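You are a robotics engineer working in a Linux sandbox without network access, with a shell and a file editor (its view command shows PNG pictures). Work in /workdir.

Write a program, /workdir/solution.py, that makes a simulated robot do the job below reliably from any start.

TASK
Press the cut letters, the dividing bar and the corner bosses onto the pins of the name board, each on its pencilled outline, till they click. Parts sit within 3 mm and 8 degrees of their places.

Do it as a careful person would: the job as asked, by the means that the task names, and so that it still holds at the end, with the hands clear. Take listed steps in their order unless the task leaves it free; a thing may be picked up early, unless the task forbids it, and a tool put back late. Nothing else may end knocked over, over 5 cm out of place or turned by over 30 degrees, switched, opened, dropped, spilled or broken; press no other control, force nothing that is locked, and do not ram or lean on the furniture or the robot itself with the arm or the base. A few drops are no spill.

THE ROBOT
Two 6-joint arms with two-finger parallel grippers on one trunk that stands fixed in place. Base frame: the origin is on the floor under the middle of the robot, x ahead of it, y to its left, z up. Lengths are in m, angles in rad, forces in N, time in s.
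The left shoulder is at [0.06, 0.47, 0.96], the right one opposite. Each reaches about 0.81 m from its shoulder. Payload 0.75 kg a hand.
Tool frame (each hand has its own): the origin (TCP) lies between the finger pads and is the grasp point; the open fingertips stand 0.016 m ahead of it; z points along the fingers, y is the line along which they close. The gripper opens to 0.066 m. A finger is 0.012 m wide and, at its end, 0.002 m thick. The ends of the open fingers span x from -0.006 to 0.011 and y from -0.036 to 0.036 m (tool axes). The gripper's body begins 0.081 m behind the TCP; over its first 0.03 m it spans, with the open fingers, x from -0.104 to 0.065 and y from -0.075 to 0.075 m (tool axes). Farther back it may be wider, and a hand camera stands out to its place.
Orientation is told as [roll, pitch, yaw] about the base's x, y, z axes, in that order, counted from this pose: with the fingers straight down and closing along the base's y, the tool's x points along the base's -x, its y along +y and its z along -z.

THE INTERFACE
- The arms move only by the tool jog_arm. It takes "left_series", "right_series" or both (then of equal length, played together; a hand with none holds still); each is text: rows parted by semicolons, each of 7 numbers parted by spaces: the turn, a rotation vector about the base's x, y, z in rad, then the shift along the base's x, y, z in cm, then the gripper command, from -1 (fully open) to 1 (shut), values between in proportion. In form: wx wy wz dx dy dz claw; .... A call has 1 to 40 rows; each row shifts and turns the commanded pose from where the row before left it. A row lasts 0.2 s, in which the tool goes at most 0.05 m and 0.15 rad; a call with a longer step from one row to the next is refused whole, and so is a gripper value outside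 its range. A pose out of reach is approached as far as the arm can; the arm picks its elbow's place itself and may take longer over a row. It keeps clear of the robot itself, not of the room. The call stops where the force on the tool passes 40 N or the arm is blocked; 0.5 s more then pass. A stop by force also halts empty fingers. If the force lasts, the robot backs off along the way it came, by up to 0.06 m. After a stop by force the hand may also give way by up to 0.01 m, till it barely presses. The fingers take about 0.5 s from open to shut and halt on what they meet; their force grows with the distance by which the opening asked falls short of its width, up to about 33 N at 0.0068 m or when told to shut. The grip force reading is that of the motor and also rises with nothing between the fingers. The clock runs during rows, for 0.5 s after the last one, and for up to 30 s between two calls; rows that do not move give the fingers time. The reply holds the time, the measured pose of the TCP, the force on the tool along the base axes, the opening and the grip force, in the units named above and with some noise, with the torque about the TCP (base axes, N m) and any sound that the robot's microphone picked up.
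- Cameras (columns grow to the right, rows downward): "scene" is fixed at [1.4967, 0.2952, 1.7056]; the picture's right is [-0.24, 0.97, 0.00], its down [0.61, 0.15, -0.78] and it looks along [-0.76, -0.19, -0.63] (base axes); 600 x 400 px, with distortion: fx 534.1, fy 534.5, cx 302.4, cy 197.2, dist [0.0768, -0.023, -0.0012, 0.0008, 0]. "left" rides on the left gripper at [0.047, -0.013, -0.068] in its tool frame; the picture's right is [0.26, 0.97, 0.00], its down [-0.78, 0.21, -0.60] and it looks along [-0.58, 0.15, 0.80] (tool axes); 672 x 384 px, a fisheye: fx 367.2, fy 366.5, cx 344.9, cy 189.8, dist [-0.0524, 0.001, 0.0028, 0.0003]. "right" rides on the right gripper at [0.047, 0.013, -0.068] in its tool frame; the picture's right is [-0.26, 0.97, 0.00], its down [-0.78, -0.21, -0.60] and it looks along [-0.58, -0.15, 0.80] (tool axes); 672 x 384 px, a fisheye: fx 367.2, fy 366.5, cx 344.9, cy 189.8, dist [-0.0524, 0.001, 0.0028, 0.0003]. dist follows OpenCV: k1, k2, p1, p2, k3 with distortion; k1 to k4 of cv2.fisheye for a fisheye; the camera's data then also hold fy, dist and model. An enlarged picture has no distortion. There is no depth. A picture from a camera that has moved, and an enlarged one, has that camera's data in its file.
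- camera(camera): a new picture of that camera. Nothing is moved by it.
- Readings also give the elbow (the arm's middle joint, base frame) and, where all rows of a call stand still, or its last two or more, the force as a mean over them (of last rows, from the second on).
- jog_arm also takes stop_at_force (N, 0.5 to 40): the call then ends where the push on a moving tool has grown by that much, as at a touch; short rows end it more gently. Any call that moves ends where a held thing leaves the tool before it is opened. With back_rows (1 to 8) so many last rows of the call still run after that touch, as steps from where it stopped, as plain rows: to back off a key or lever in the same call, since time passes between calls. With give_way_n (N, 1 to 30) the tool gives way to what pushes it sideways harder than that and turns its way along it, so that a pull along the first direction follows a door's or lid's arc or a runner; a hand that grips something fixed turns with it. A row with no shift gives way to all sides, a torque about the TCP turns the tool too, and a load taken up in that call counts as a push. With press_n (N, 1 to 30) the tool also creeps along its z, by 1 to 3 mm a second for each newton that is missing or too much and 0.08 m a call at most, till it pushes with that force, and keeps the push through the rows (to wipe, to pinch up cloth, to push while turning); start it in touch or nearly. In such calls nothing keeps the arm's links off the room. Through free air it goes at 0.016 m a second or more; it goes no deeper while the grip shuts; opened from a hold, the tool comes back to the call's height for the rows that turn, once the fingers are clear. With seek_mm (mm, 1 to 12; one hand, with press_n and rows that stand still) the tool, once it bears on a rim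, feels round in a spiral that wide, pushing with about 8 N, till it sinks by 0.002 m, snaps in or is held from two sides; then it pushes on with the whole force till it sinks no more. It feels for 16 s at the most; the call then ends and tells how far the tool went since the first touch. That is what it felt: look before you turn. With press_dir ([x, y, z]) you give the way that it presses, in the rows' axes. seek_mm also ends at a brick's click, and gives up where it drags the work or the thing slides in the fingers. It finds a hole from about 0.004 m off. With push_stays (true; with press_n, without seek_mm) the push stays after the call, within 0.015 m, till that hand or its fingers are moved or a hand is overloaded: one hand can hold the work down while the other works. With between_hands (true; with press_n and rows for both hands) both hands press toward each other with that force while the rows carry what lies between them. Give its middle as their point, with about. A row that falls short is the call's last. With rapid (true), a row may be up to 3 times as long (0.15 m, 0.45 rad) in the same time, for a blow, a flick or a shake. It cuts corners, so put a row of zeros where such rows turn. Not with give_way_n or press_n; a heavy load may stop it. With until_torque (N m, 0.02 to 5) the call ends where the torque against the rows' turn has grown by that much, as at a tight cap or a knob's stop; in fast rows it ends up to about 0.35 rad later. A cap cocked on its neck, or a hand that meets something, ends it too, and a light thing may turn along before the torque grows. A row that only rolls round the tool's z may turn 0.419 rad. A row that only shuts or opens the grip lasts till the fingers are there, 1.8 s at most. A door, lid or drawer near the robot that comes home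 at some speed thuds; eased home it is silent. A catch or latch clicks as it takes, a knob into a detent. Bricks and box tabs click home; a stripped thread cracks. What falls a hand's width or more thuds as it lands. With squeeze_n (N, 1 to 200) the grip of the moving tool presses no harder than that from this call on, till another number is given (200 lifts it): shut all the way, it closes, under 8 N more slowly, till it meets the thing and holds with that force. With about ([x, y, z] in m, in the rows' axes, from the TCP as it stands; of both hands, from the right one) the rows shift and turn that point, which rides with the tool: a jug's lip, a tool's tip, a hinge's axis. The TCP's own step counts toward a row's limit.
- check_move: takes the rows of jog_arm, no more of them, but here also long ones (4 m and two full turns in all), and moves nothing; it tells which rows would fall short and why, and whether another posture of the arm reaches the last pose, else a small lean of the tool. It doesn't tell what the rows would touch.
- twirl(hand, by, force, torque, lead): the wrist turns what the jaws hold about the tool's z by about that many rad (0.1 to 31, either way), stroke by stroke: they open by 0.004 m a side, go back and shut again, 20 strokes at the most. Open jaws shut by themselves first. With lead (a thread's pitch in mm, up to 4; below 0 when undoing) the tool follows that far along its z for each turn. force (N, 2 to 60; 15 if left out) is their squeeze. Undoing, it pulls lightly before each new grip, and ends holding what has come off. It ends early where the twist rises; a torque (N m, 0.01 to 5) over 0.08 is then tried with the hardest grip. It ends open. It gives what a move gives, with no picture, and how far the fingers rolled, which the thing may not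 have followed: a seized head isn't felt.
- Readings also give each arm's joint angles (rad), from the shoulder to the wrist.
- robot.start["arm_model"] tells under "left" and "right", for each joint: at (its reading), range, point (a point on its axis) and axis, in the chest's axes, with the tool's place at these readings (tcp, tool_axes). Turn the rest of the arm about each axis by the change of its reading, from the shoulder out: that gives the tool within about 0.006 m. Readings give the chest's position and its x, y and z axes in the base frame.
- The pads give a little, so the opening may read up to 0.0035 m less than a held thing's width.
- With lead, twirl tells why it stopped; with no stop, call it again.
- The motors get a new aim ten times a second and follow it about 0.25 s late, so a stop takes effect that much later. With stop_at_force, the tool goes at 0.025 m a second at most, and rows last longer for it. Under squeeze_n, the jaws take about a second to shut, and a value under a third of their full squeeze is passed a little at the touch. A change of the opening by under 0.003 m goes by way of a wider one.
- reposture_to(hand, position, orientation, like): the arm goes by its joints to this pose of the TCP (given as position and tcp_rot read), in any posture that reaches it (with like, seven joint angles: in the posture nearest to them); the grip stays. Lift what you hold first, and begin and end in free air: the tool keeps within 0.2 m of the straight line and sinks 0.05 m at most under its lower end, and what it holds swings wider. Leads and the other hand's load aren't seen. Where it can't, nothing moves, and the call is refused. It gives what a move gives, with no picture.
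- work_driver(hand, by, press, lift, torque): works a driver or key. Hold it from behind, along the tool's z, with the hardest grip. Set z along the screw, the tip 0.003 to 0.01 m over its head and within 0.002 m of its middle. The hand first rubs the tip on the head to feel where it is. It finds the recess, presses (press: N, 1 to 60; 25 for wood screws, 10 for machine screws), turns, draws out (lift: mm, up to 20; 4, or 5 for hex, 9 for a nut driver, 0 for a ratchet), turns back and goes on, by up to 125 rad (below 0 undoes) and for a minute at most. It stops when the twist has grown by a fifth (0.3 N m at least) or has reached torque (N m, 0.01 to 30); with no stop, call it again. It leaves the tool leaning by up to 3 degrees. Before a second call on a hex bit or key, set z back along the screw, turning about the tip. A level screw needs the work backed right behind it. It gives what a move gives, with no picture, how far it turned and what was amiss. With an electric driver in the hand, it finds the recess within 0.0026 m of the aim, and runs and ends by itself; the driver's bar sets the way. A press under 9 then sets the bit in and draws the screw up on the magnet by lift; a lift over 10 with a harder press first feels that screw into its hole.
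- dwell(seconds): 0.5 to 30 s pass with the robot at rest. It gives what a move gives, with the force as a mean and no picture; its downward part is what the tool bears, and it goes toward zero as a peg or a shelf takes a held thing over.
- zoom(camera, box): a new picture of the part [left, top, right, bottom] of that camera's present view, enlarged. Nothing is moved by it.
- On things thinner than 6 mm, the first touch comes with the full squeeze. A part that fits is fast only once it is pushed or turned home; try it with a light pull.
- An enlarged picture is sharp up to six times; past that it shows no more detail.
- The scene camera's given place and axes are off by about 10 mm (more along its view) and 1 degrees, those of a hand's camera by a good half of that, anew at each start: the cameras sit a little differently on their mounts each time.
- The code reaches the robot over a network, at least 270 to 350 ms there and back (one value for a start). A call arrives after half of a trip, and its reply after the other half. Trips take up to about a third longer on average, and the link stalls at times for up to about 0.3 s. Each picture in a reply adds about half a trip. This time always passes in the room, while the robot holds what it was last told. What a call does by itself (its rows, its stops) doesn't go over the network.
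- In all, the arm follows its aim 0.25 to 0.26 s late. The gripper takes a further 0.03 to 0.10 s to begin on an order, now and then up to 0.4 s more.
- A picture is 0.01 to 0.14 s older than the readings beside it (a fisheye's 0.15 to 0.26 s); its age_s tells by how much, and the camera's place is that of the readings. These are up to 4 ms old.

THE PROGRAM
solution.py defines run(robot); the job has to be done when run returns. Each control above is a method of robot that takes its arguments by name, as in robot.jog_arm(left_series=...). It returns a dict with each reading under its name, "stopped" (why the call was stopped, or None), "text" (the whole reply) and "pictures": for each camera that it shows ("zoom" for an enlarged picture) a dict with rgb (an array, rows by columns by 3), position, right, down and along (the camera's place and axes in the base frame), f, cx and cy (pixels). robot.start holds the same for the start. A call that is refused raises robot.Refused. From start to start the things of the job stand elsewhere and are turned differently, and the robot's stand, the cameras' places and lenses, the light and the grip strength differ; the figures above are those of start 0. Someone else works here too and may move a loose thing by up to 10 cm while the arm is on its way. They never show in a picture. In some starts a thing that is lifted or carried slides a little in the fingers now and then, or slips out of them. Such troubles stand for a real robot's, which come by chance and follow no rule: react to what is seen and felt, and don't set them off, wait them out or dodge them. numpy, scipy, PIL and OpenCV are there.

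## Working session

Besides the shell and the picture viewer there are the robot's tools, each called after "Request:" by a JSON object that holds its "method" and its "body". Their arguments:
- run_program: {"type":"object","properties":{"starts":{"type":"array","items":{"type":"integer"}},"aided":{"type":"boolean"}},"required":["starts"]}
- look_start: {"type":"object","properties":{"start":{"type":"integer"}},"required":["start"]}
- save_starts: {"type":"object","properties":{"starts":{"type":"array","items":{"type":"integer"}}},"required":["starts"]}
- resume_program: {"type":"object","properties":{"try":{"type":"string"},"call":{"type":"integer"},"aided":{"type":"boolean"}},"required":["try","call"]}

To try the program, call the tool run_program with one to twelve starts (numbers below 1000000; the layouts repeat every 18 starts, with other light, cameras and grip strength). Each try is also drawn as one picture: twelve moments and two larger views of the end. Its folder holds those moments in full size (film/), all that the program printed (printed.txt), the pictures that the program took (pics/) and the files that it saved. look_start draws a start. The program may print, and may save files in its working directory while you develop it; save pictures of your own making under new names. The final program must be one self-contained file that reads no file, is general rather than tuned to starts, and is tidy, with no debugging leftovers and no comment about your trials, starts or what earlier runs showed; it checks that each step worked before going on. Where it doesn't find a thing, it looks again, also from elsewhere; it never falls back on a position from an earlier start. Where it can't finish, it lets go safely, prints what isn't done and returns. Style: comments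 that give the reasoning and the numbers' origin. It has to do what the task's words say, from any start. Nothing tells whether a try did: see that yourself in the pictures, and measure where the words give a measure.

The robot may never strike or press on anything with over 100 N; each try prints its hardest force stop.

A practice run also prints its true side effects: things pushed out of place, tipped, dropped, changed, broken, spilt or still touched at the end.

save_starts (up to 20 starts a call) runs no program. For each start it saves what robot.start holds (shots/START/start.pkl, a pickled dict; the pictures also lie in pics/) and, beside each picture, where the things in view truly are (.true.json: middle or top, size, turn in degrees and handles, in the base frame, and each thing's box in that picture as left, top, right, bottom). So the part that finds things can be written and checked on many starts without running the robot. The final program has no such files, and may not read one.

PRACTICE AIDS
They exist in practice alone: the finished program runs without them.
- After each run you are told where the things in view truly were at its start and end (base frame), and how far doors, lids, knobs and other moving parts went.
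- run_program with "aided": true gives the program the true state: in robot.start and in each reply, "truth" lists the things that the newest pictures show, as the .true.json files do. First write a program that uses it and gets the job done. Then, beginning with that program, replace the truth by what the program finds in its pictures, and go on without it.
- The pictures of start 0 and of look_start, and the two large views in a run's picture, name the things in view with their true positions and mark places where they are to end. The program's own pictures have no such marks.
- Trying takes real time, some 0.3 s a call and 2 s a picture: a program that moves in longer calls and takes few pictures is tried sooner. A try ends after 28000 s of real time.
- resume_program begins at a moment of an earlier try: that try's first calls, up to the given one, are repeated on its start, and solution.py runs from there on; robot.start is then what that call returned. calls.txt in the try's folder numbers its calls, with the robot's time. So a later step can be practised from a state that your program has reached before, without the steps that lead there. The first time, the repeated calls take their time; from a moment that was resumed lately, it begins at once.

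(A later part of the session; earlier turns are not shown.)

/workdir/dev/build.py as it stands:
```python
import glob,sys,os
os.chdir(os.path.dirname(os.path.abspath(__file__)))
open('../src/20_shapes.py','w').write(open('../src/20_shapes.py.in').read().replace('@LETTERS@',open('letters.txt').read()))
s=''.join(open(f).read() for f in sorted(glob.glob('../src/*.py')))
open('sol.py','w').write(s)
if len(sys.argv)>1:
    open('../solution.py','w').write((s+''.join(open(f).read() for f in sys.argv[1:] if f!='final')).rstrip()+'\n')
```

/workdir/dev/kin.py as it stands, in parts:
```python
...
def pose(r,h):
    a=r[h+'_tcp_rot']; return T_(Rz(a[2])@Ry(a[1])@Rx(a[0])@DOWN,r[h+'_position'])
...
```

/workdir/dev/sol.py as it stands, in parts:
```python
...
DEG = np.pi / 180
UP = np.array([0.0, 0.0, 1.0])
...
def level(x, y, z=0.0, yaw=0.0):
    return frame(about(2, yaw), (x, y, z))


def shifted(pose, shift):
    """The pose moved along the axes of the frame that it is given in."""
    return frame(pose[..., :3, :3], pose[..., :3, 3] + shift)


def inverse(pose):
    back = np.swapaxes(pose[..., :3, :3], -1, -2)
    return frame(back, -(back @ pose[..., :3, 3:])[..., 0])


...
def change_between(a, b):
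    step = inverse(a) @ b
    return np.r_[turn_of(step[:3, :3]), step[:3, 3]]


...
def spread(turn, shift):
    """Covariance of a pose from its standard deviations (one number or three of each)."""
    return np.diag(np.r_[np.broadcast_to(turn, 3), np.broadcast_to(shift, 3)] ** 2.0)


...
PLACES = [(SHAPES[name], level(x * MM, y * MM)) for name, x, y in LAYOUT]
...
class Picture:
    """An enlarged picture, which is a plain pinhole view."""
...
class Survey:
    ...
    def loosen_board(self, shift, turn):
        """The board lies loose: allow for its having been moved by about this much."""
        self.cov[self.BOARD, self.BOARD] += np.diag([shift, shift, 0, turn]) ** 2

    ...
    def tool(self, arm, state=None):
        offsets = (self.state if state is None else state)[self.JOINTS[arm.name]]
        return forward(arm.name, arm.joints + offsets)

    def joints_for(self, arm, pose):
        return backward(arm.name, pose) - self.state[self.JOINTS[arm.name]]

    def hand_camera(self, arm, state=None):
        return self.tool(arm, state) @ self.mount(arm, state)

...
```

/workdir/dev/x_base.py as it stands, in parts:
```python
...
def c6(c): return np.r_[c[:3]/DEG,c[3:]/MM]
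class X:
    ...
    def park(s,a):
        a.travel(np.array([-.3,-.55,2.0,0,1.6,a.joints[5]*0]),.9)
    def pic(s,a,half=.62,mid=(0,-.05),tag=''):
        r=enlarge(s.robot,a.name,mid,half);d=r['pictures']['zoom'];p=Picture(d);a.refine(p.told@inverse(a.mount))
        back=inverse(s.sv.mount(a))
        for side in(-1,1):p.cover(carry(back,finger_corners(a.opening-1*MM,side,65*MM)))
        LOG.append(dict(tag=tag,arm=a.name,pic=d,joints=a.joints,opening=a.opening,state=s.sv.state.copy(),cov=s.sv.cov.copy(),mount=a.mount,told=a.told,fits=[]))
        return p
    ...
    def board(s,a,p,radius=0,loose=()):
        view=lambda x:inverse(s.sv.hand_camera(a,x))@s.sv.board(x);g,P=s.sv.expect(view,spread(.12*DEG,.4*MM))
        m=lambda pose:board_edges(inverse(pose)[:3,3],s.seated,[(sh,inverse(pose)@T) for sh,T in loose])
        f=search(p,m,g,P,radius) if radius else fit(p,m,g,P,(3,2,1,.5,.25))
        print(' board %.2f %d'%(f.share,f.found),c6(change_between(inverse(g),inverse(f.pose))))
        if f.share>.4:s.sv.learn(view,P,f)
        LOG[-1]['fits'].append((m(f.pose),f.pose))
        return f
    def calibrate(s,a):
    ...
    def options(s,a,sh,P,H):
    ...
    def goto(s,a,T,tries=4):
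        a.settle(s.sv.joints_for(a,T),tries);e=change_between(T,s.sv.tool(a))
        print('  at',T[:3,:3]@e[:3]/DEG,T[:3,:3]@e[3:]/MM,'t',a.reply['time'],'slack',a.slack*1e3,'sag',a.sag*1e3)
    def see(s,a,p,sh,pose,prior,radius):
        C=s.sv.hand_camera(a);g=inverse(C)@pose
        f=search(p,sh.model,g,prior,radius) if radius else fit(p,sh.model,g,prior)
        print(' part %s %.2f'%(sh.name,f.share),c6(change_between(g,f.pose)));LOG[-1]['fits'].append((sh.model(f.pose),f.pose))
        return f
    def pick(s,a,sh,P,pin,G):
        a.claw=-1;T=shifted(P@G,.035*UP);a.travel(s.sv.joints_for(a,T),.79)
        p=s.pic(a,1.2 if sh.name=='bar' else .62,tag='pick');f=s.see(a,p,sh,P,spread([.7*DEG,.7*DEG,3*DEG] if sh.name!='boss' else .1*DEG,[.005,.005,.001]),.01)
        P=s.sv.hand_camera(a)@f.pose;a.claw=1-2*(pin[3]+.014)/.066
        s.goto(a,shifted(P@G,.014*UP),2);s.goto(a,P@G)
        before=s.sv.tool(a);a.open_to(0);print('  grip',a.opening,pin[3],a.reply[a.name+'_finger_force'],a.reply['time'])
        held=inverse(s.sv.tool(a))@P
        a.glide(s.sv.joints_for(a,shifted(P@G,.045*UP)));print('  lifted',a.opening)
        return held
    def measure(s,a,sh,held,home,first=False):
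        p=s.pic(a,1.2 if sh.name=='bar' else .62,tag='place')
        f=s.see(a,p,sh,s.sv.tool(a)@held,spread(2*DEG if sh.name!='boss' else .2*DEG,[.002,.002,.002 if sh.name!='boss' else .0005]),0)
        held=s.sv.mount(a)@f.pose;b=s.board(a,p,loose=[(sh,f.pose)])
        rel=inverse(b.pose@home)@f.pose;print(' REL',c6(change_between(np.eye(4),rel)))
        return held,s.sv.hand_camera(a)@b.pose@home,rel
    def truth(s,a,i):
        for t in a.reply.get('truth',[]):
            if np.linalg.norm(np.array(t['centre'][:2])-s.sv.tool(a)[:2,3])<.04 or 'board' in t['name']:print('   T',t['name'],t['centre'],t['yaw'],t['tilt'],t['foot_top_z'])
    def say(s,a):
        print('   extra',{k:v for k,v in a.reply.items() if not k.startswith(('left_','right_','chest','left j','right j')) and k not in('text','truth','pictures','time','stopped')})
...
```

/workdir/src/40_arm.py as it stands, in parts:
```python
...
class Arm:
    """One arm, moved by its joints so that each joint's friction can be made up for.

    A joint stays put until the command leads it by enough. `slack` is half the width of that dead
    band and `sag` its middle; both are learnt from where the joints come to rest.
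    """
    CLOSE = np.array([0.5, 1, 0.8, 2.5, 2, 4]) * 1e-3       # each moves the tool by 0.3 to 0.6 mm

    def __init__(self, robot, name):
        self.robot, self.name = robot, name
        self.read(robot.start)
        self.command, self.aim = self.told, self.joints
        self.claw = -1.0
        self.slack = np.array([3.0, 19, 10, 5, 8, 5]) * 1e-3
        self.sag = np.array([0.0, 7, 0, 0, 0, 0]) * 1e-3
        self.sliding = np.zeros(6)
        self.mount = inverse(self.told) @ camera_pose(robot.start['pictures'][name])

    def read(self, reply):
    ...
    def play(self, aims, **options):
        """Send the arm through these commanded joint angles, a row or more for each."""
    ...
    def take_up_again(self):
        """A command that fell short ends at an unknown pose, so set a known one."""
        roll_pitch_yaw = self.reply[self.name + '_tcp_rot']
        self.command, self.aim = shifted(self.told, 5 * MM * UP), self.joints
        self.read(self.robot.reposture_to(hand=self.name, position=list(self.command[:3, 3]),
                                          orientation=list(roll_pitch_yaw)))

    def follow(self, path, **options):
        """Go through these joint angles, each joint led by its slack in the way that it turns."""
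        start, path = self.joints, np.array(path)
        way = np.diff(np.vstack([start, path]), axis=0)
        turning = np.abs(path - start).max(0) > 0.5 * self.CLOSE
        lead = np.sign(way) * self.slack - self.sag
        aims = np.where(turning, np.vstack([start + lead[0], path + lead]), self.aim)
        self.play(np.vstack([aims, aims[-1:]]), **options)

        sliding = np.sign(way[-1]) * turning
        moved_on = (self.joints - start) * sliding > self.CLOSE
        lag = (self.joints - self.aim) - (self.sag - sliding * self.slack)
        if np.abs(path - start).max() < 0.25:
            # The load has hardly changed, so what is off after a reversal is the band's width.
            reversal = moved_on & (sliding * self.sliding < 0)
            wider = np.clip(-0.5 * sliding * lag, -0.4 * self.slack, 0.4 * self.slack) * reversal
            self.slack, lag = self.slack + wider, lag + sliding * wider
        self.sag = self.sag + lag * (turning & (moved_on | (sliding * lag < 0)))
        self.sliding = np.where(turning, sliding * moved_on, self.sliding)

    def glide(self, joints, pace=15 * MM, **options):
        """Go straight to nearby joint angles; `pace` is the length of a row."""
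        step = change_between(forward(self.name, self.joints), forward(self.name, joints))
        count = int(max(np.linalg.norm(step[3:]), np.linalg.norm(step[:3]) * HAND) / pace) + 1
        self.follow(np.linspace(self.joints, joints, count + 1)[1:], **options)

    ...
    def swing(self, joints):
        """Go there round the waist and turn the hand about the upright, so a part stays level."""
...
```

View /workdir/v/a.png

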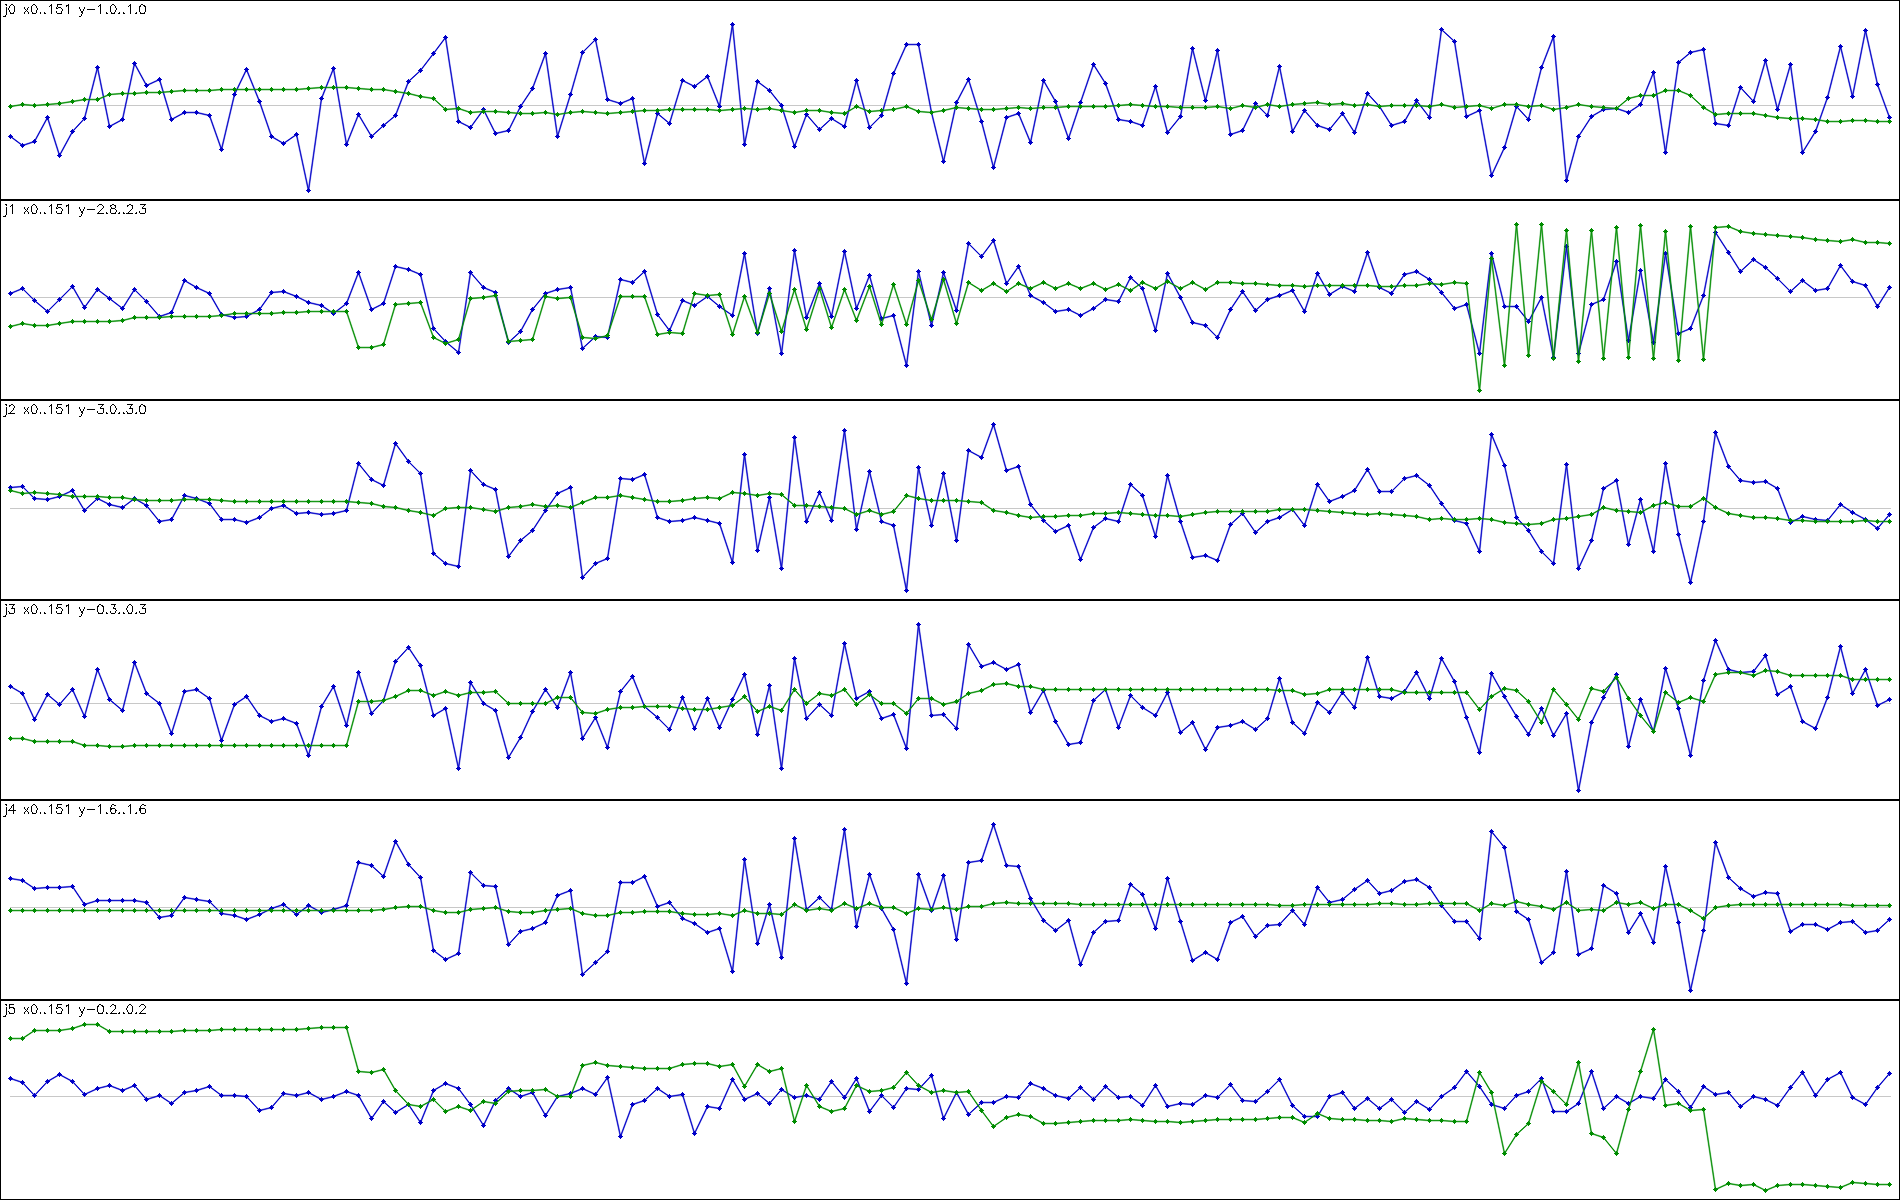

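```bash
cd /workdir/dev
python3 - <<'E'
s=open('../src/40_arm.py').read()
a=s.index("        sliding = np.sign(way[-1])");b=s.index("    def glide(")
s=s[:a]+'''        lag = (self.joints - self.aim) - (self.sag - np.sign(way[-1]) * self.slack)
        self.sag = self.sag + 0.8 * lag * turning

'''+s[b:]
s=s.replace("np.array([3.0, 19, 10, 5, 8, 5])","np.array([2.0, 20, 5, 3, 4, 3])").replace("        self.sliding = np.zeros(6)\n","")
s=s.replace("np.array([0.5, 1, 0.8, 2.5, 2, 4]) * 1e-3 ","np.array([1.2, 2, 3, 6, 5, 8]) * 1e-3 ")
open('../src/40_arm.py','w').write(s)
E
cat > x4.py <<'E'
def rowz(a,rows,**kw):
    a.read(a.robot.jog_arm(**{a.name+'_series':'; '.join('0 0 0 0 0 %f %f'%(d,a.claw) for d in rows)},**kw))
def main(robot):
    s=X(robot);a=s.arms['left'];s.park(s.arms['right']);s.calibrate(a)
    done=0
    for i in (8,6,2,12,7,13):
        sh,home=PLACES[i-1];t=s.tr[i];P=level(*t['centre'][:2],.74,t['yaw']*DEG)
        if i>9:home=PLACES[9+(i==13)*2][1]
        c,pin,lean,G=s.options(a,sh,P,s.sv.board()@home);print('PART',i,sh.name,c,pin*1e3,lean/DEG)
        if c>50:continue
        held=s.pick(a,sh,P,pin,G)
        if held is None:continue
        H=s.sv.board()@home;a.swing(s.sv.joints_for(a,shifted(H,.035*UP)@inverse(held)))
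        s.goto(a,shifted(H,.018*UP)@inverse(held),1)
        held,H,rel=s.measure(a,sh,held,home);s.goto(a,shifted(H,.013*UP)@inverse(held),3)
        held,H,rel=s.measure(a,sh,held,home)
        rowz(a,[0,0],press_n=20,press_dir=[0,0,-1],seek_mm=4);print(' SEEK t',a.reply['time'],a.reply['stopped'],a.force,c6(change_between(H,s.sv.tool(a)@held)));s.say(a)
        if done==0:print(a.reply['text'])
        s.measure(a,sh,held,home);s.truth(a,i)
        a.claw=1-2*(pin[3]+.005)/.066;rowz(a,[0,0]);rowz(a,[1]*6);s.say(a);print(' up',c6(change_between(H,s.sv.tool(a)@held)))
        a.take_up_again();print(' sync',a.reply['time'],c6(change_between(a.command,a.told)),a.opening);a.play([a.aim]);print(' sync',c6(change_between(a.command,a.told)))
        p=s.pic(a,tag='after');f=s.see(a,p,sh,H,spread(3*DEG if i<10 else .1*DEG,.005),.005);s.sv.loosen_board(.003,.02);b=s.board(a,p,.01,loose=[(sh,f.pose)]);print(' FINAL',c6(change_between(b.pose@home,f.pose)));s.truth(a,i)
        s.seated.append((sh,home));done+=1
        if done==3:break
E
python3 - <<'E'
s=open('x_base.py').read()
s=s.replace("        P=s.sv.hand_camera(a)@f.pose;a.claw","        if f.share<.4:return None\n        P=s.sv.hand_camera(a)@f.pose;a.claw")
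s=s.replace("        for t in a.reply.get('truth',[]):","        for t in s.lasttruth:").replace("d=r['pictures']['zoom'];p=Picture(d)","s.lasttruth=r.get('truth',[]);d=r['pictures']['zoom'];p=Picture(d)")
open('x_base.py','w').write(s)
E
python3 build.py x_base.py x4.py; cat > out.sh <<'E'
#!/bin/bash
for d in /workdir/runs/$(printf %03d $1)_start${2:-*}; do echo "== $d"; cut -c1-${W:-220} $d/printed.txt | grep -v -E "${3:-^zzzz}"; done
E
chmod +x out.sh
```

```text
(no output)
```

Request:
{"method": "run_program", "body": {"starts": [3,10], "aided": true}}

```text
start 3: the program ran to its end; ended at 178 s after 77 calls; force stops 0; side effects: none; picture: runs/012_start3/film.png
truly, at the start (base frame, m): name board middle [0.424, 0.184, 0.75], turned -93.0 degrees; cut letter middle [0.321, -0.117, 0.746], turned 8.0 degrees; cut letter middle [0.501, 0.459, 0.746], turned 80.0 degrees; cut letter middle [0.431, -0.129, 0.746], turned 20.0 degrees; cut letter middle [0.337, -0.269, 0.746], turned -108.0 degrees; cut letter middle [0.431, -0.032, 0.746], turned -159.0 degrees; cut letter middle [0.337, 0.417, 0.746], turned -26.0 degrees; cut letter middle [0.429, 0.542, 0.746], turned 3.0 degrees; cut letter middle [0.332, 0.544, 0.746], turned 45.0 degrees; dividing bar middle [0.402, -0.183, 0.746], turned 0.0 degrees; corner boss middle [0.319, -0.019, 0.748], turned 8.0 degrees; corner boss middle [0.532, -0.263, 0.748], turned -162.0 degrees; corner boss middle [0.401, 0.418, 0.748], turned 115.0 degrees; corner boss middle [0.497, 0.382, 0.748], turned -149.0 degrees; set square middle [0.593, 0.376, 0.741], turned 102.0 degrees; clip jaw middle [0.57, 0.537, 0.754], turned to -0.0 degrees (shut 0.0, open 40.0)
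truly, at the end (base frame, m): name board middle [0.421, 0.186, 0.75], turned -93.0 degrees; cut letter middle [0.321, -0.117, 0.746], turned 8.0 degrees; cut letter middle [0.469, 0.2, 0.758], turned -93.0 degrees; cut letter middle [0.431, -0.129, 0.746], turned 20.0 degrees; cut letter middle [0.337, -0.269, 0.746], turned -108.0 degrees; cut letter middle [0.431, -0.032, 0.746], turned -159.0 degrees; cut letter middle [0.369, 0.23, 0.758], turned -93.0 degrees; cut letter middle [0.429, 0.542, 0.746], turned 3.0 degrees; cut letter middle [0.372, 0.074, 0.763], turned -90.0 degrees; dividing bar middle [0.402, -0.183, 0.746], turned 0.0 degrees; corner boss middle [0.319, -0.019, 0.748], turned 8.0 degrees; corner boss middle [0.532, -0.263, 0.748], turned -162.0 degrees; corner boss middle [0.401, 0.418, 0.748], turned 115.0 degrees; corner boss middle [0.497, 0.382, 0.748], turned -149.0 degrees; paper weight middle [0.665, 0.215, 0.763], turned 90.0 degrees; set square middle [0.593, 0.376, 0.741], turned 102.0 degrees
truly, parts that move: clip jaw turns from 0 (shut) to 40 (open) degrees: -0 at the start, -0 to -0 on the way, -0 at the end
29  0.02 -0.96  0.23  4.44] 0.0553
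 sync [-0.25  0.39 -0.09  0.46  0.6   1.72]
 part la 0.82 [-0.25 -0.28 -0.04  0.52 -0.49  0.02]
 board 0.95 1040 [ 0.03 -0.01  0.09  0.28  0.16  0.45]
 FINAL [-0.15 -0.29  0.02  0.06 -0.03  0.12]
   T name board [0.422, 0.184, 0.75] -94.0 0 [0.74, 0.761]
   T cut letter [0.37, 0.229, 0.758] -94.0 0 [0.752, 0.764]
PART 2 na 0.683414994381323 [  -0.24   -7.52 1658.06   51.59  683.41] 29.999999999999996
 part na 0.90 [ 0.08 -0.43  1.   -1.5   6.56  4.12]
  at [-0.04 -0.08  0.16] [ 0.11  0.52 -1.  ] t 144.5 slack [ 2. 20.  5.  3.  4.  3.] sag [ 0.98 28.24  4.97 -1.36 -0.08 -0.08]
  at [ 0.05 -0.25  0.28] [ 0.58  0.24 -0.05] t 147.4 slack [ 2. 20.  5.  3.  4.  3.] sag [-1.29 24.69 10.02 -1.36 -3.3  -0.08]
  grip 0.051 0.05158616285856235 33.0 149.2
  lifted 0.051
  at [ 0.07 -0.14  0.21] [ 0.05  0.43 -0.75] t 160.3 slack [ 2. 20.  5.  3.  4.  3.] sag [  0.79  24.53   5.42 -10.08  -0.02  12.92]
 part na 0.58 [-0.   -0.33  0.09  0.34 -0.96 -0.35]
 board 0.81 657 [ 0.    0.37  0.24  2.34 -1.15 -0.53]
 REL [ 0.35 -0.57  0.15  1.87  2.24 17.75]
  at [ 0.16 -0.07 -0.6 ] [ 0.43 -0.66 -0.32] t 163.9 slack [ 2. 20.  5.  3.  4.  3.] sag [ 1.05 23.99  5.38 -1.46 -0.02  7.26]
 part na 0.59 [-0.05  0.13  0.03  0.08  0.12  0.01]
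 board 0.81 592 [-0.04  0.32  0.08  0.86 -0.5  -0.33]
 REL [ 0.06  0.31 -0.55  0.5   1.35 12.71]
 SEEK t 170.6 stopped in row 2 (left hand): it sank and bears again, or is held from two sides; the commanded pose is now the measured one [-2.7  3.   4.9] [ 2.63  0.22 -0.68 -1.61 -0.58 -1.56]
   extra {'the left tool went since the first touch': [-0.0032, 0.0023, -0.0105], 'heard': 'snap', 'stopped in row 2 (left hand)': 'it sank and bears again, or is held from two sides; the commanded pose is now the measured one'}
 part na 0.71 [-2.51 -0.65  1.12 -0.09 -1.25  1.41]
 board 0.82 335 [-0.12  0.31  0.41  2.48 -0.84  0.12]
 REL [ 0.22 -0.48  0.11 -0.04  0.03  0.04]
   T name board [0.421, 0.186, 0.75] -93.0 0 [0.74, 0.761]
   T cut letter [0.469, 0.2, 0.758] -93.0 0 [0.752, 0.764]
   extra {}
 up [-0.12  0.53 -1.33 -1.42 -9.8  42.45]
 sync 175.9 [ 0.23 -0.63  0.11 -4.74 -1.    3.89] 0.0567
 sync [ 0.38 -0.41 -0.19 -2.08 -1.14  1.2 ]
 part na 0.70 [ 0.49 -0.42  0.4  -1.45 -1.38  0.17]
 board 0.82 1130 [-0.06  0.07  0.24  1.86 -1.23 -0.19]
 FINAL [ 0.45 -0.26  0.04  0.    0.13 -0.08]
   T name board [0.421, 0.186, 0.75] -93.0 0 [0.74, 0.761]
   T cut letter [0.469, 0.2, 0.758] -93.0 0 [0.752, 0.764]
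real 134.1176896095276

start 10: the program ran to its end; ended at 180 s after 77 calls; force stops 0; side effects: none; picture: runs/012_start10/film.png
truly, at the start (base frame, m): name board middle [0.451, 0.17, 0.75], turned -93.0 degrees; cut letter middle [0.54, -0.31, 0.746], turned 149.0 degrees; cut letter middle [0.526, 0.56, 0.746], turned -177.0 degrees; cut letter middle [0.47, -0.13, 0.746], turned 79.0 degrees; cut letter middle [0.486, -0.055, 0.746], turned -83.0 degrees; cut letter middle [0.629, 0.035, 0.746], turned 115.0 degrees; cut letter middle [0.624, 0.328, 0.747], turned -142.0 degrees; cut letter middle [0.585, 0.404, 0.746], turned 2.0 degrees; cut letter middle [0.408, 0.426, 0.746], turned -11.0 degrees; dividing bar middle [0.47, -0.239, 0.746], turned -3.0 degrees; corner boss middle [0.569, -0.101, 0.748], turned 59.0 degrees; corner boss middle [0.394, -0.042, 0.748], turned 106.0 degrees; corner boss middle [0.385, 0.512, 0.748], turned -74.0 degrees; corner boss middle [0.458, 0.467, 0.748], turned -114.0 degrees; clip jaw middle [0.62, 0.487, 0.754], turned to -0.0 degrees (shut 0.0, open 40.0); binder clip middle [0.626, 0.485, 0.748], turned 160.0 degrees
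truly, at the end (base frame, m): name board middle [0.446, 0.17, 0.75], turned -95.0 degrees; cut letter middle [0.54, -0.31, 0.746], turned 149.0 degrees; cut letter middle [0.495, 0.184, 0.758], turned -95.0 degrees; cut letter middle [0.47, -0.13, 0.746], turned 79.0 degrees; cut letter middle [0.486, -0.055, 0.746], turned -83.0 degrees; cut letter middle [0.629, 0.035, 0.746], turned 115.0 degrees; cut letter middle [0.391, 0.207, 0.758], turned -95.0 degrees; cut letter middle [0.585, 0.404, 0.746], turned 2.0 degrees; cut letter middle [0.395, 0.063, 0.762], turned -95.0 degrees; dividing bar middle [0.47, -0.239, 0.746], turned -3.0 degrees; corner boss middle [0.569, -0.101, 0.748], turned 59.0 degrees; corner boss middle [0.394, -0.042, 0.748], turned 106.0 degrees; corner boss middle [0.385, 0.512, 0.748], turned -74.0 degrees; corner boss middle [0.458, 0.467, 0.748], turned -114.0 degrees; set square middle [0.643, 0.326, 0.741], turned 102.0 degrees; paper weight middle [0.715, 0.165, 0.763], turned 90.0 degrees
truly, parts that move: clip jaw turns from 0 (shut) to 40 (open) degrees: -0 at the start, -0 to -0 on the way, -0 at the end
xtra {}
 up [ 0.89  0.72  0.55  3.48 -9.01 46.73]
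 sync 140.1 [ 0.26  0.13  0.2  -1.54 -0.85  3.76] 0.0397
 sync [ 0.19 -0.13  0.23 -0.63 -1.41  1.47]
 part la 0.76 [ 0.13  0.07 -0.14  7.03 -6.65 -1.  ]
 board 0.94 1133 [ 0.09 -0.07 -0.03  2.55  1.64  0.08]
 FINAL [ 0.16  0.05 -0.26  8.53 -3.2  -0.48]
   T name board [0.444, 0.172, 0.75] -94.0 0 [0.74, 0.761]
   T cut letter [0.388, 0.209, 0.758] -94.0 0 [0.752, 0.764]
PART 2 na 1.683954728433759 [ -15.06   -3.94  261.8    38.08 1383.95] 27.0
 part na 0.80 [-0.3  -0.73  1.56 12.98 -9.9  -4.64]
  at [-0.07 -0.22  0.06] [ 1.06 -0.14 -1.19] t 150.9 slack [ 2. 20.  5.  3.  4.  3.] sag [ 0.91 32.13  1.84 -1.76 -2.82 -2.86]
  at [ 0.   -0.21  0.11] [ 0.93 -0.64  0.05] t 155.1 slack [ 2. 20.  5.  3.  4.  3.] sag [-0.39 33.47  0.09 -1.76 -6.47 -2.86]
  grip 0.0366 0.03808384760552619 33.4 156.8
  lifted 0.0366
  at [0.05 0.5  0.04] [-1.93  1.05 -2.49] t 164.6 slack [ 2. 20.  5.  3.  4.  3.] sag [ -2.8   27.77   7.14   4.67   0.18 -10.58]
 part na 0.59 [ 0.64 -0.15 -1.42 -0.31  1.78  2.6 ]
 board 0.94 702 [-0.1  -0.17 -0.21 -0.89 -1.72 -1.4 ]
 REL [ 0.25  0.06 -1.26 -0.23  1.86 19.  ]
  at [ 0.21  0.02 -0.01] [-0.54  0.67 -1.16] t 169.4 slack [ 2. 20.  5.  3.  4.  3.] sag [  0.68  28.17   9.28   1.19  -3.19 -10.58]
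 part na 0.61 [ 0.25 -0.03  0.    0.01  0.14  0.05]
 board 0.92 647 [-0.1  -0.2  -0.18 -0.36 -0.69 -0.98]
 REL [ 0.27  0.19 -0.06 -0.04 -0.32 11.84]
 SEEK t 173.3 stopped in row 2 (left hand): it sank and bears again, or is held from two sides; the commanded pose is now the measured one [0.  0.3 3.3] [-0.35 -1.68 -0.4   2.2   3.4  -0.36]
   extra {'the left tool went since the first touch': [0.003, -0.0018, -0.0016], 'heard': 'snap', 'stopped in row 2 (left hand)': 'it sank and bears again, or is held from two sides; the commanded pose is now the measured one'}
 part na 0.68 [ 0.16  1.27 -0.2  -0.33 -0.07  0.4 ]
 board 0.91 502 [-0.09 -0.1  -0.59  1.34  2.93 -0.14]
 REL [-0.27 -0.36 -0.2   0.03 -0.01 -0.16]
   T name board [0.447, 0.17, 0.75] -95.0 0 [0.74, 0.761]
   T cut letter [0.495, 0.184, 0.758] -95.0 0 [0.752, 0.764]
   extra {}
 up [-1.85  0.54  0.42 -4.58  0.53 41.43]
 sync 178.3 [-0.34 -0.29 -0.09 -3.59  1.27  4.48] 0.0434
 sync [-0.39 -0.37 -0.1  -2.01  1.42  2.01]
 part na 0.67 [-0.34 -0.76 -0.57  1.36  2.74 -1.36]
 board 0.92 995 [ 0.02 -0.07 -0.29  1.44  1.64 -0.32]
 FINAL [-0.35 -0.87 -0.23  0.22 -0.11 -0.73]
   T name board [0.446, 0.17, 0.75] -95.0 0 [0.74, 0.761]
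real 137.4539430141449
```

```bash
cd /workdir/dev && ./out.sh 12 '*' '^ (fingers|board)|^\[|chest|right_'
```

```text
== /workdir/runs/012_start10
    0.      0.      0.  ]
PART 8 o 3.552713678804544e-16 [   0.      0.   4712.39   37.1     0.  ] 29.999999999999996
 part o 0.79 [  0.19   0.57   0.58 -12.85   8.31  -3.87]
  at [0.05 0.16 0.26] [-0.93 -0.26  0.63] t 50.8 slack [ 2. 20.  5.  3.  4.  3.] sag [  6.46  -3.86  11.43 -14.9   -8.35  30.4 ]
  at [ 0.13 -0.26 -0.3 ] [ 0.57  0.64 -0.73] t 53.8 slack [ 2. 20.  5.  3.  4.  3.] sag [  6.46  -5.29  14.06 -18.46 -11.05  28.88]
  grip 0.0358 0.0371 32.8 55.0
  lifted 0.0358
  at [ 0.03  0.54 -0.3 ] [-1.69  1.56 -2.39] t 62.9 slack [ 2. 20.  5.  3.  4.  3.] sag [  0.27 -15.99  67.92 -10.49 -30.23  -6.8 ]
 part o 0.64 [-1.04  1.23 -1.21  0.44 -0.51 -0.3 ]
 REL [-2.    1.32 -1.38  0.24 -6.15 16.79]
  at [0.21 0.01 0.16] [ 0.24  0.74 -0.33] t 66.2 slack [ 2. 20.  5.  3.  4.  3.] sag [  1.43  -5.42  52.45 -10.49 -29.5   -3.04]
 part o 0.67 [-0.28 -0.11 -0.34  0.13 -0.23  0.1 ]
 REL [-0.29  0.04 -0.29  0.13 -0.06 12.6 ]
 SEEK t 83.7 stopped in row 2 (left hand): it sank and bears again, or is held from two sides; the commanded pose is now the measured one [11.  -8.3  4.6] [ 0.42 -2.93 -4.    3.18  9.73  1.28]
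   extra {'the left tool went since the first touch': [0.0035, 0.0023, -0.0057], 'stopped in row 2 (left hand)': 'it sank and bears again, or is held from two sides; the commanded pose is now the measured one'}
time: 83.7
left_position: [0.4064, 0.0496, 0.7781]
left_tcp_rot: [-0.267, 0.457, -0.248]
left_force: [11.0, -8.3, 4.6]
left_mean force: [-2.37, 2.21, 9.79]
left_wrist_torque: [0.19, 0.11, -0.1]
left_grip_width: 0.0357
left_finger_force: 32.7
left_joint angles: [0.723, 1.159, 0.0, 0.661, 0.445, 1.607, 0.489]
left_elbow: [0.2848, 0.275, 1.0259]
left joints allow a turn about the tool's z of: [3.491, -2.443]
the left tool went since the first touch: [0.0035, 0.0023, -0.0057]
stopped in row 2 (left hand): it sank and bears again, or is held from two sides; the commanded pose is now the measured one
 part o 0.54 [-5.72  2.89  9.15 -0.82 -0.85 -0.66]
 REL [-5.27  0.15  5.78  2.47 13.93  1.24]
   T name board [0.447, 0.171, 0.75] -94.0 0 [0.74, 0.761]
   T cut letter [0.396, 0.062, 0.762] -96.0 17 [0.75, 0.774]
   extra {}
 up [-0.8  -1.48 -3.36 -0.25  8.2  42.95]
 sync 88.6 [-0.06  0.03 -0.11 -1.72  1.15  3.44] 0.042
 sync [-0.35  0.57 -0.31 -0.75  2.1   4.55]
 part o 0.53 [ 2.95  8.27 -7.89  0.54  9.98  3.87]
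 FINAL [ 2.98  8.37 -7.03  1.23 14.53  4.38]
   T name board [0.447, 0.171, 0.75] -94.0 0 [0.74, 0.761]
   T cut letter [0.395, 0.062, 0.762] -95.0 16 [0.75, 0.775]
PART 6 la 0.42664573447631365 [  -6.14    0.06 2967.06   34.75  426.65] 29.999999999999996
 part la 0.75 [  1.84   1.36   0.86   3.7  -14.83  -1.84]
  at [-0.26 -0.11 -0.06] [-0.38  0.71 -0.31] t 102.5 slack [ 2. 20.  5.  3.  4.  3.] sag [ 0.96 24.68  9.04  3.42 -5.76 -0.77]
  at [-0.21  0.12  0.46] [-0.99 -0.88 -1.08] t 108.1 slack [ 2. 20.  5.  3.  4.  3.] sag [-1.09 27.9   5.8   1.45 -8.1   3.96]
  grip 0.0342 0.03475076684941922 32.6 109.3
  lifted 0.0342
  at [ 0.03 -0.08  0.  ] [ 0.36 -0.93 -0.27] t 116.3 slack [ 2. 20.  5.  3.  4.  3.] sag [-0.51 25.99  0.3   3.53  3.64 -1.53]
 part la 0.60 [ 1.52  0.96 -6.18 -2.06 -0.05  0.77]
 REL [ 1.46  1.14 -6.35 -2.7   2.03 18.61]
  at [-0.01 -0.25  0.36] [ 0.71 -0.31  2.1 ] t 121.3 slack [ 2. 20.  5.  3.  4.  3.] sag [ 1.34 24.25  5.6   2.78 -0.61 -1.16]
 part la 0.59 [-0.22 -0.04 -0.12 -0.06 -0.06  0.02]
 REL [ 0.02 -0.13  0.19  0.84  0.51 14.57]
 SEEK t 135.3 stopped in row 2 (left hand): it sank and bears again, or is held from two sides; the commanded pose is now the measured one [ 3.7 -5.7  4.7] [ 1.39 -0.43 -0.13  7.13 -6.64 -1.01]
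   extra {'the left tool went since the first touch': [-0.0129, 0.0, -0.0091], 'stopped in row 2 (left hand)': 'it sank and bears again, or is held from two sides; the commanded pose is now the measured one'}
 part la 0.63 [-1.    0.44 -0.32 -0.07 -0.14  0.47]
 REL [ 0.6  -0.02 -0.53  8.59 -2.99 -0.29]
   T name board [0.444, 0.172, 0.75] -94.0 0 [0.74, 0.761]
   T cut letter [0.388, 0.209, 0.758] -95.0 0 [0.752, 0.764]
   extra {}
 up [ 0.89  0.72  0.55  3.48 -9.01 46.73]
 sync 140.1 [ 0.26  0.13  0.2  -1.54 -0.85  3.76] 0.0397
 sync [ 0.19 -0.13  0.23 -0.63 -1.41  1.47]
 part la 0.76 [ 0.13  0.07 -0.14  7.03 -6.65 -1.  ]
 FINAL [ 0.16  0.05 -0.26  8.53 -3.2  -0.48]
   T name board [0.444, 0.172, 0.75] -94.0 0 [0.74, 0.761]
   T cut letter [0.388, 0.209, 0.758] -94.0 0 [0.752, 0.764]
PART 2 na 1.683954728433759 [ -15.06   -3.94  261.8    38.08 1383.95] 27.0
 part na 0.80 [-0.3  -0.73  1.56 12.98 -9.9  -4.64]
  at [-0.07 -0.22  0.06] [ 1.06 -0.14 -1.19] t 150.9 slack [ 2. 20.  5.  3.  4.  3.] sag [ 0.91 32.13  1.84 -1.76 -2.82 -2.86]
  at [ 0.   -0.21  0.11] [ 0.93 -0.64  0.05] t 155.1 slack [ 2. 20.  5.  3.  4.  3.] sag [-0.39 33.47  0.09 -1.76 -6.47 -2.86]
  grip 0.0366 0.03808384760552619 33.4 156.8
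  lifted 0.0366
  at [0.05 0.5  0.04] [-1.93  1.05 -2.49] t 164.6 slack [ 2. 20.  5.  3.  4.  3.] sag [ -2.8   27.77   7.14   4.67   0.18 -10.58]
 part na 0.59 [ 0.64 -0.15 -1.42 -0.31  1.78  2.6 ]
 REL [ 0.25  0.06 -1.26 -0.23  1.86 19.  ]
  at [ 0.21  0.02 -0.01] [-0.54  0.67 -1.16] t 169.4 slack [ 2. 20.  5.  3.  4.  3.] sag [  0.68  28.17   9.28   1.19  -3.19 -10.58]
 part na 0.61 [ 0.25 -0.03  0.    0.01  0.14  0.05]
 REL [ 0.27  0.19 -0.06 -0.04 -0.32 11.84]
 SEEK t 173.3 stopped in row 2 (left hand): it sank and bears again, or is held from two sides; the commanded pose is now the measured one [0.  0.3 3.3] [-0.35 -1.68 -0.4   2.2   3.4  -0.36]
   extra {'the left tool went since the first touch': [0.003, -0.0018, -0.0016], 'heard': 'snap', 'stopped in row 2 (left hand)': 'it sank and bears again, or is held from two sides; the commanded pose is now the measure
 part na 0.68 [ 0.16  1.27 -0.2  -0.33 -0.07  0.4 ]
 REL [-0.27 -0.36 -0.2   0.03 -0.01 -0.16]
   T name board [0.447, 0.17, 0.75] -95.0 0 [0.74, 0.761]
   T cut letter [0.495, 0.184, 0.758] -95.0 0 [0.752, 0.764]
   extra {}
 up [-1.85  0.54  0.42 -4.58  0.53 41.43]
 sync 178.3 [-0.34 -0.29 -0.09 -3.59  1.27  4.48] 0.0434
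 sync [-0.39 -0.37 -0.1  -2.01  1.42  2.01]
 part na 0.67 [-0.34 -0.76 -0.57  1.36  2.74 -1.36]
 FINAL [-0.35 -0.87 -0.23  0.22 -0.11 -0.73]
   T name board [0.446, 0.17, 0.75] -95.0 0 [0.74, 0.761]
real 137.4539430141449
== /workdir/runs/012_start3
PART 8 o 3.552713678804544e-16 [   0.      0.   4712.39   37.1     0.  ] 29.999999999999996
 part o 0.80 [ 0.11  0.97  0.56 -4.9   6.79  3.34]
  at [ 0.    0.25 -0.12] [-0.99 -0.72 -1.01] t 54.3 slack [ 2. 20.  5.  3.  4.  3.] sag [ 17.81  -9.19  10.1  -34.93 -10.73  50.76]
  at [-0.09  0.29  0.04] [-0.62  0.27 -1.67] t 60.2 slack [ 2. 20.  5.  3.  4.  3.] sag [ 14.87 -13.55  13.87 -26.57 -12.98  47.25]
  grip 0.0362 0.0371 33.2 61.9
  lifted 0.0362
  at [-0.49 -0.07 -0.31] [ 0.65  0.7  -2.81] t 71.6 slack [ 2. 20.  5.  3.  4.  3.] sag [  2.84   0.    31.14  -6.04 -24.59   1.27]
 part o 0.59 [ 0.59  0.7   0.24 -0.17  1.    0.11]
 REL [ 0.58 -0.21  0.28 -0.16  0.35 16.91]
  at [ 0.27 -0.   -0.32] [0.83 0.69 1.64] t 76.6 slack [ 2. 20.  5.  3.  4.  3.] sag [  2.84   6.26  25.27  -6.04 -12.67   1.2 ]
 part o 0.60 [-1.02 -0.47 -0.11  0.01 -0.25 -0.1 ]
 REL [-0.9  -0.38 -0.39 -0.03  0.32 14.26]
 SEEK t 93.2 stopped in row 2 (left hand): it sank and bears again, or is held from two sides; the commanded pose is now the measured one [0.4 0.9 4.2] [ 0.19 -3.32 -0.47  5.75 12.48  2.06]
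   extra {'the left tool went since the first touch': [0.0072, -0.002, -0.0069], 'stopped in row 2 (left hand)': 'it sank and bears again, or is held from two sides; the commanded pose is now the measured one'}
time: 93.2
left_position: [0.3774, 0.0671, 0.7579]
left_tcp_rot: [0.0, 0.41, -0.103]
left_force: [0.4, 0.9, 4.2]
left_mean force: [0.69, -0.07, 10.21]
left_wrist_torque: [-0.04, -0.17, 0.02]
left_grip_width: 0.0361
left_finger_force: 32.3
left_joint angles: [0.803, 1.073, 0.0, 0.871, 0.262, 1.52, 0.642]
left_elbow: [0.2624, 0.2606, 1.0514]
left joints allow a turn about the tool's z of: [3.665, -2.269]
the left tool went since the first touch: [0.0072, -0.002, -0.0069]
stopped in row 2 (left hand): it sank and bears again, or is held from two sides; the commanded pose is now the measured one
 part o 0.52 [-4.7   4.05  6.41 -0.7  -0.59 -1.06]
 REL [-4.73  0.78  6.08  5.57 13.84  1.1 ]
   T name board [0.422, 0.184, 0.75] -94.0 0 [0.74, 0.761]
   T cut letter [0.372, 0.072, 0.763] -91.0 18 [0.751, 0.774]
   extra {}
 up [-1.21 -2.44 -1.26  1.8   8.95 45.7 ]
 sync 98.7 [-0.33  0.52 -0.14 -0.7   1.58  4.78] 0.0421
 sync [-0.37  0.43 -0.25 -0.3   1.66  3.64]
 part o 0.55 [-2.03  0.9   8.48  4.13 11.34  0.47]
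 FINAL [-1.94  0.92  8.86  4.6  14.09  0.66]
   T name board [0.422, 0.184, 0.75] -94.0 0 [0.74, 0.761]
   T cut letter [0.371, 0.073, 0.763] -90.0 17 [0.75, 0.775]
PART 6 la 0.004678512154239372 [   0.2     0.39 4886.92   50.47    4.68] 29.999999999999996
 part la 0.82 [ 0.1  -0.11  0.89 -5.28 -2.8   3.22]
  at [-0.02 -0.02  0.27] [ 0.36 -0.07 -0.47] t 109.8 slack [ 2. 20.  5.  3.  4.  3.] sag [ 0.06 20.09  1.25 -5.88 -0.38  2.18]
  at [ 0.35 -0.53 -0.31] [1.67 0.97 1.25] t 115.6 slack [ 2. 20.  5.  3.  4.  3.] sag [-1.31 13.64  2.82  0.49 -1.46 -2.44]
  grip 0.0493 0.05047241826688778 32.9 117.5
  lifted 0.0493
  at [ 0.46  0.27 -0.01] [-0.67  0.27 -0.66] t 124.5 slack [ 2. 20.  5.  3.  4.  3.] sag [-1.16 23.54  5.76 -1.37  0.37  2.14]
 part la 0.55 [ 0.33  0.87 -0.37  1.56  1.29  0.56]
 REL [-0.12  1.31 -0.63  1.67 -1.02 17.07]
  at [-0.07 -0.2  -0.26] [ 0.65  0.17 -0.35] t 126.7 slack [ 2. 20.  5.  3.  4.  3.] sag [-1.17 23.92  5.13 -3.23 -1.28 -1.19]
 part la 0.58 [-0.05 -0.41 -0.05  0.06 -0.04  0.04]
 REL [ 0.07 -0.44 -0.26  0.06  0.11 12.34]
 SEEK t 130.1 stopped in row 2 (left hand): it sank and bears again, or is held from two sides; the commanded pose is now the measured one [-0.7 -1.5  1.3] [-0.16  0.13  0.41 -0.31  0.35 -0.45]
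   extra {'the left tool went since the first touch': [0.0003, -0.0002, -0.0015], 'heard': 'snap', 'stopped in row 2 (left hand)': 'it sank and bears again, or is held from two sides; the commanded pose is now the measur
 part la 0.73 [-0.35  0.02 -0.42  0.01 -0.09  0.74]
 REL [-0.57  0.11  0.06  0.03 -0.05  0.13]
   T name board [0.422, 0.184, 0.75] -94.0 0 [0.74, 0.761]
   T cut letter [0.37, 0.229, 0.758] -94.0 0 [0.752, 0.764]
   extra {}
 up [-1.55  0.12 -0.38 -2.66 -5.05 48.9 ]
 sync 135.3 [-0.17  0.29  0.02 -0.96  0.23  4.44] 0.0553
 sync [-0.25  0.39 -0.09  0.46  0.6   1.72]
 part la 0.82 [-0.25 -0.28 -0.04  0.52 -0.49  0.02]
 FINAL [-0.15 -0.29  0.02  0.06 -0.03  0.12]
   T name board [0.422, 0.184, 0.75] -94.0 0 [0.74, 0.761]
   T cut letter [0.37, 0.229, 0.758] -94.0 0 [0.752, 0.764]
PART 2 na 0.683414994381323 [  -0.24   -7.52 1658.06   51.59  683.41] 29.999999999999996
 part na 0.90 [ 0.08 -0.43  1.   -1.5   6.56  4.12]
  at [-0.04 -0.08  0.16] [ 0.11  0.52 -1.  ] t 144.5 slack [ 2. 20.  5.  3.  4.  3.] sag [ 0.98 28.24  4.97 -1.36 -0.08 -0.08]
  at [ 0.05 -0.25  0.28] [ 0.58  0.24 -0.05] t 147.4 slack [ 2. 20.  5.  3.  4.  3.] sag [-1.29 24.69 10.02 -1.36 -3.3  -0.08]
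  grip 0.051 0.05158616285856235 33.0 149.2
  lifted 0.051
  at [ 0.07 -0.14  0.21] [ 0.05  0.43 -0.75] t 160.3 slack [ 2. 20.  5.  3.  4.  3.] sag [  0.79  24.53   5.42 -10.08  -0.02  12.92]
 part na 0.58 [-0.   -0.33  0.09  0.34 -0.96 -0.35]
 REL [ 0.35 -0.57  0.15  1.87  2.24 17.75]
  at [ 0.16 -0.07 -0.6 ] [ 0.43 -0.66 -0.32] t 163.9 slack [ 2. 20.  5.  3.  4.  3.] sag [ 1.05 23.99  5.38 -1.46 -0.02  7.26]
 part na 0.59 [-0.05  0.13  0.03  0.08  0.12  0.01]
 REL [ 0.06  0.31 -0.55  0.5   1.35 12.71]
 SEEK t 170.6 stopped in row 2 (left hand): it sank and bears again, or is held from two sides; the commanded pose is now the measured one [-2.7  3.   4.9] [ 2.63  0.22 -0.68 -1.61 -0.58 -1.56]
   extra {'the left tool went since the first touch': [-0.0032, 0.0023, -0.0105], 'heard': 'snap', 'stopped in row 2 (left hand)': 'it sank and bears again, or is held from two sides; the commanded pose is now the measur
 part na 0.71 [-2.51 -0.65  1.12 -0.09 -1.25  1.41]
 REL [ 0.22 -0.48  0.11 -0.04  0.03  0.04]
   T name board [0.421, 0.186, 0.75] -93.0 0 [0.74, 0.761]
   T cut letter [0.469, 0.2, 0.758] -93.0 0 [0.752, 0.764]
   extra {}
 up [-0.12  0.53 -1.33 -1.42 -9.8  42.45]
 sync 175.9 [ 0.23 -0.63  0.11 -4.74 -1.    3.89] 0.0567
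 sync [ 0.38 -0.41 -0.19 -2.08 -1.14  1.2 ]
 part na 0.70 [ 0.49 -0.42  0.4  -1.45 -1.38  0.17]
 FINAL [ 0.45 -0.26  0.04  0.    0.13 -0.08]
   T name board [0.421, 0.186, 0.75] -93.0 0 [0.74, 0.761]
   T cut letter [0.469, 0.2, 0.758] -93.0 0 [0.752, 0.764]
real 134.1176896095276
```

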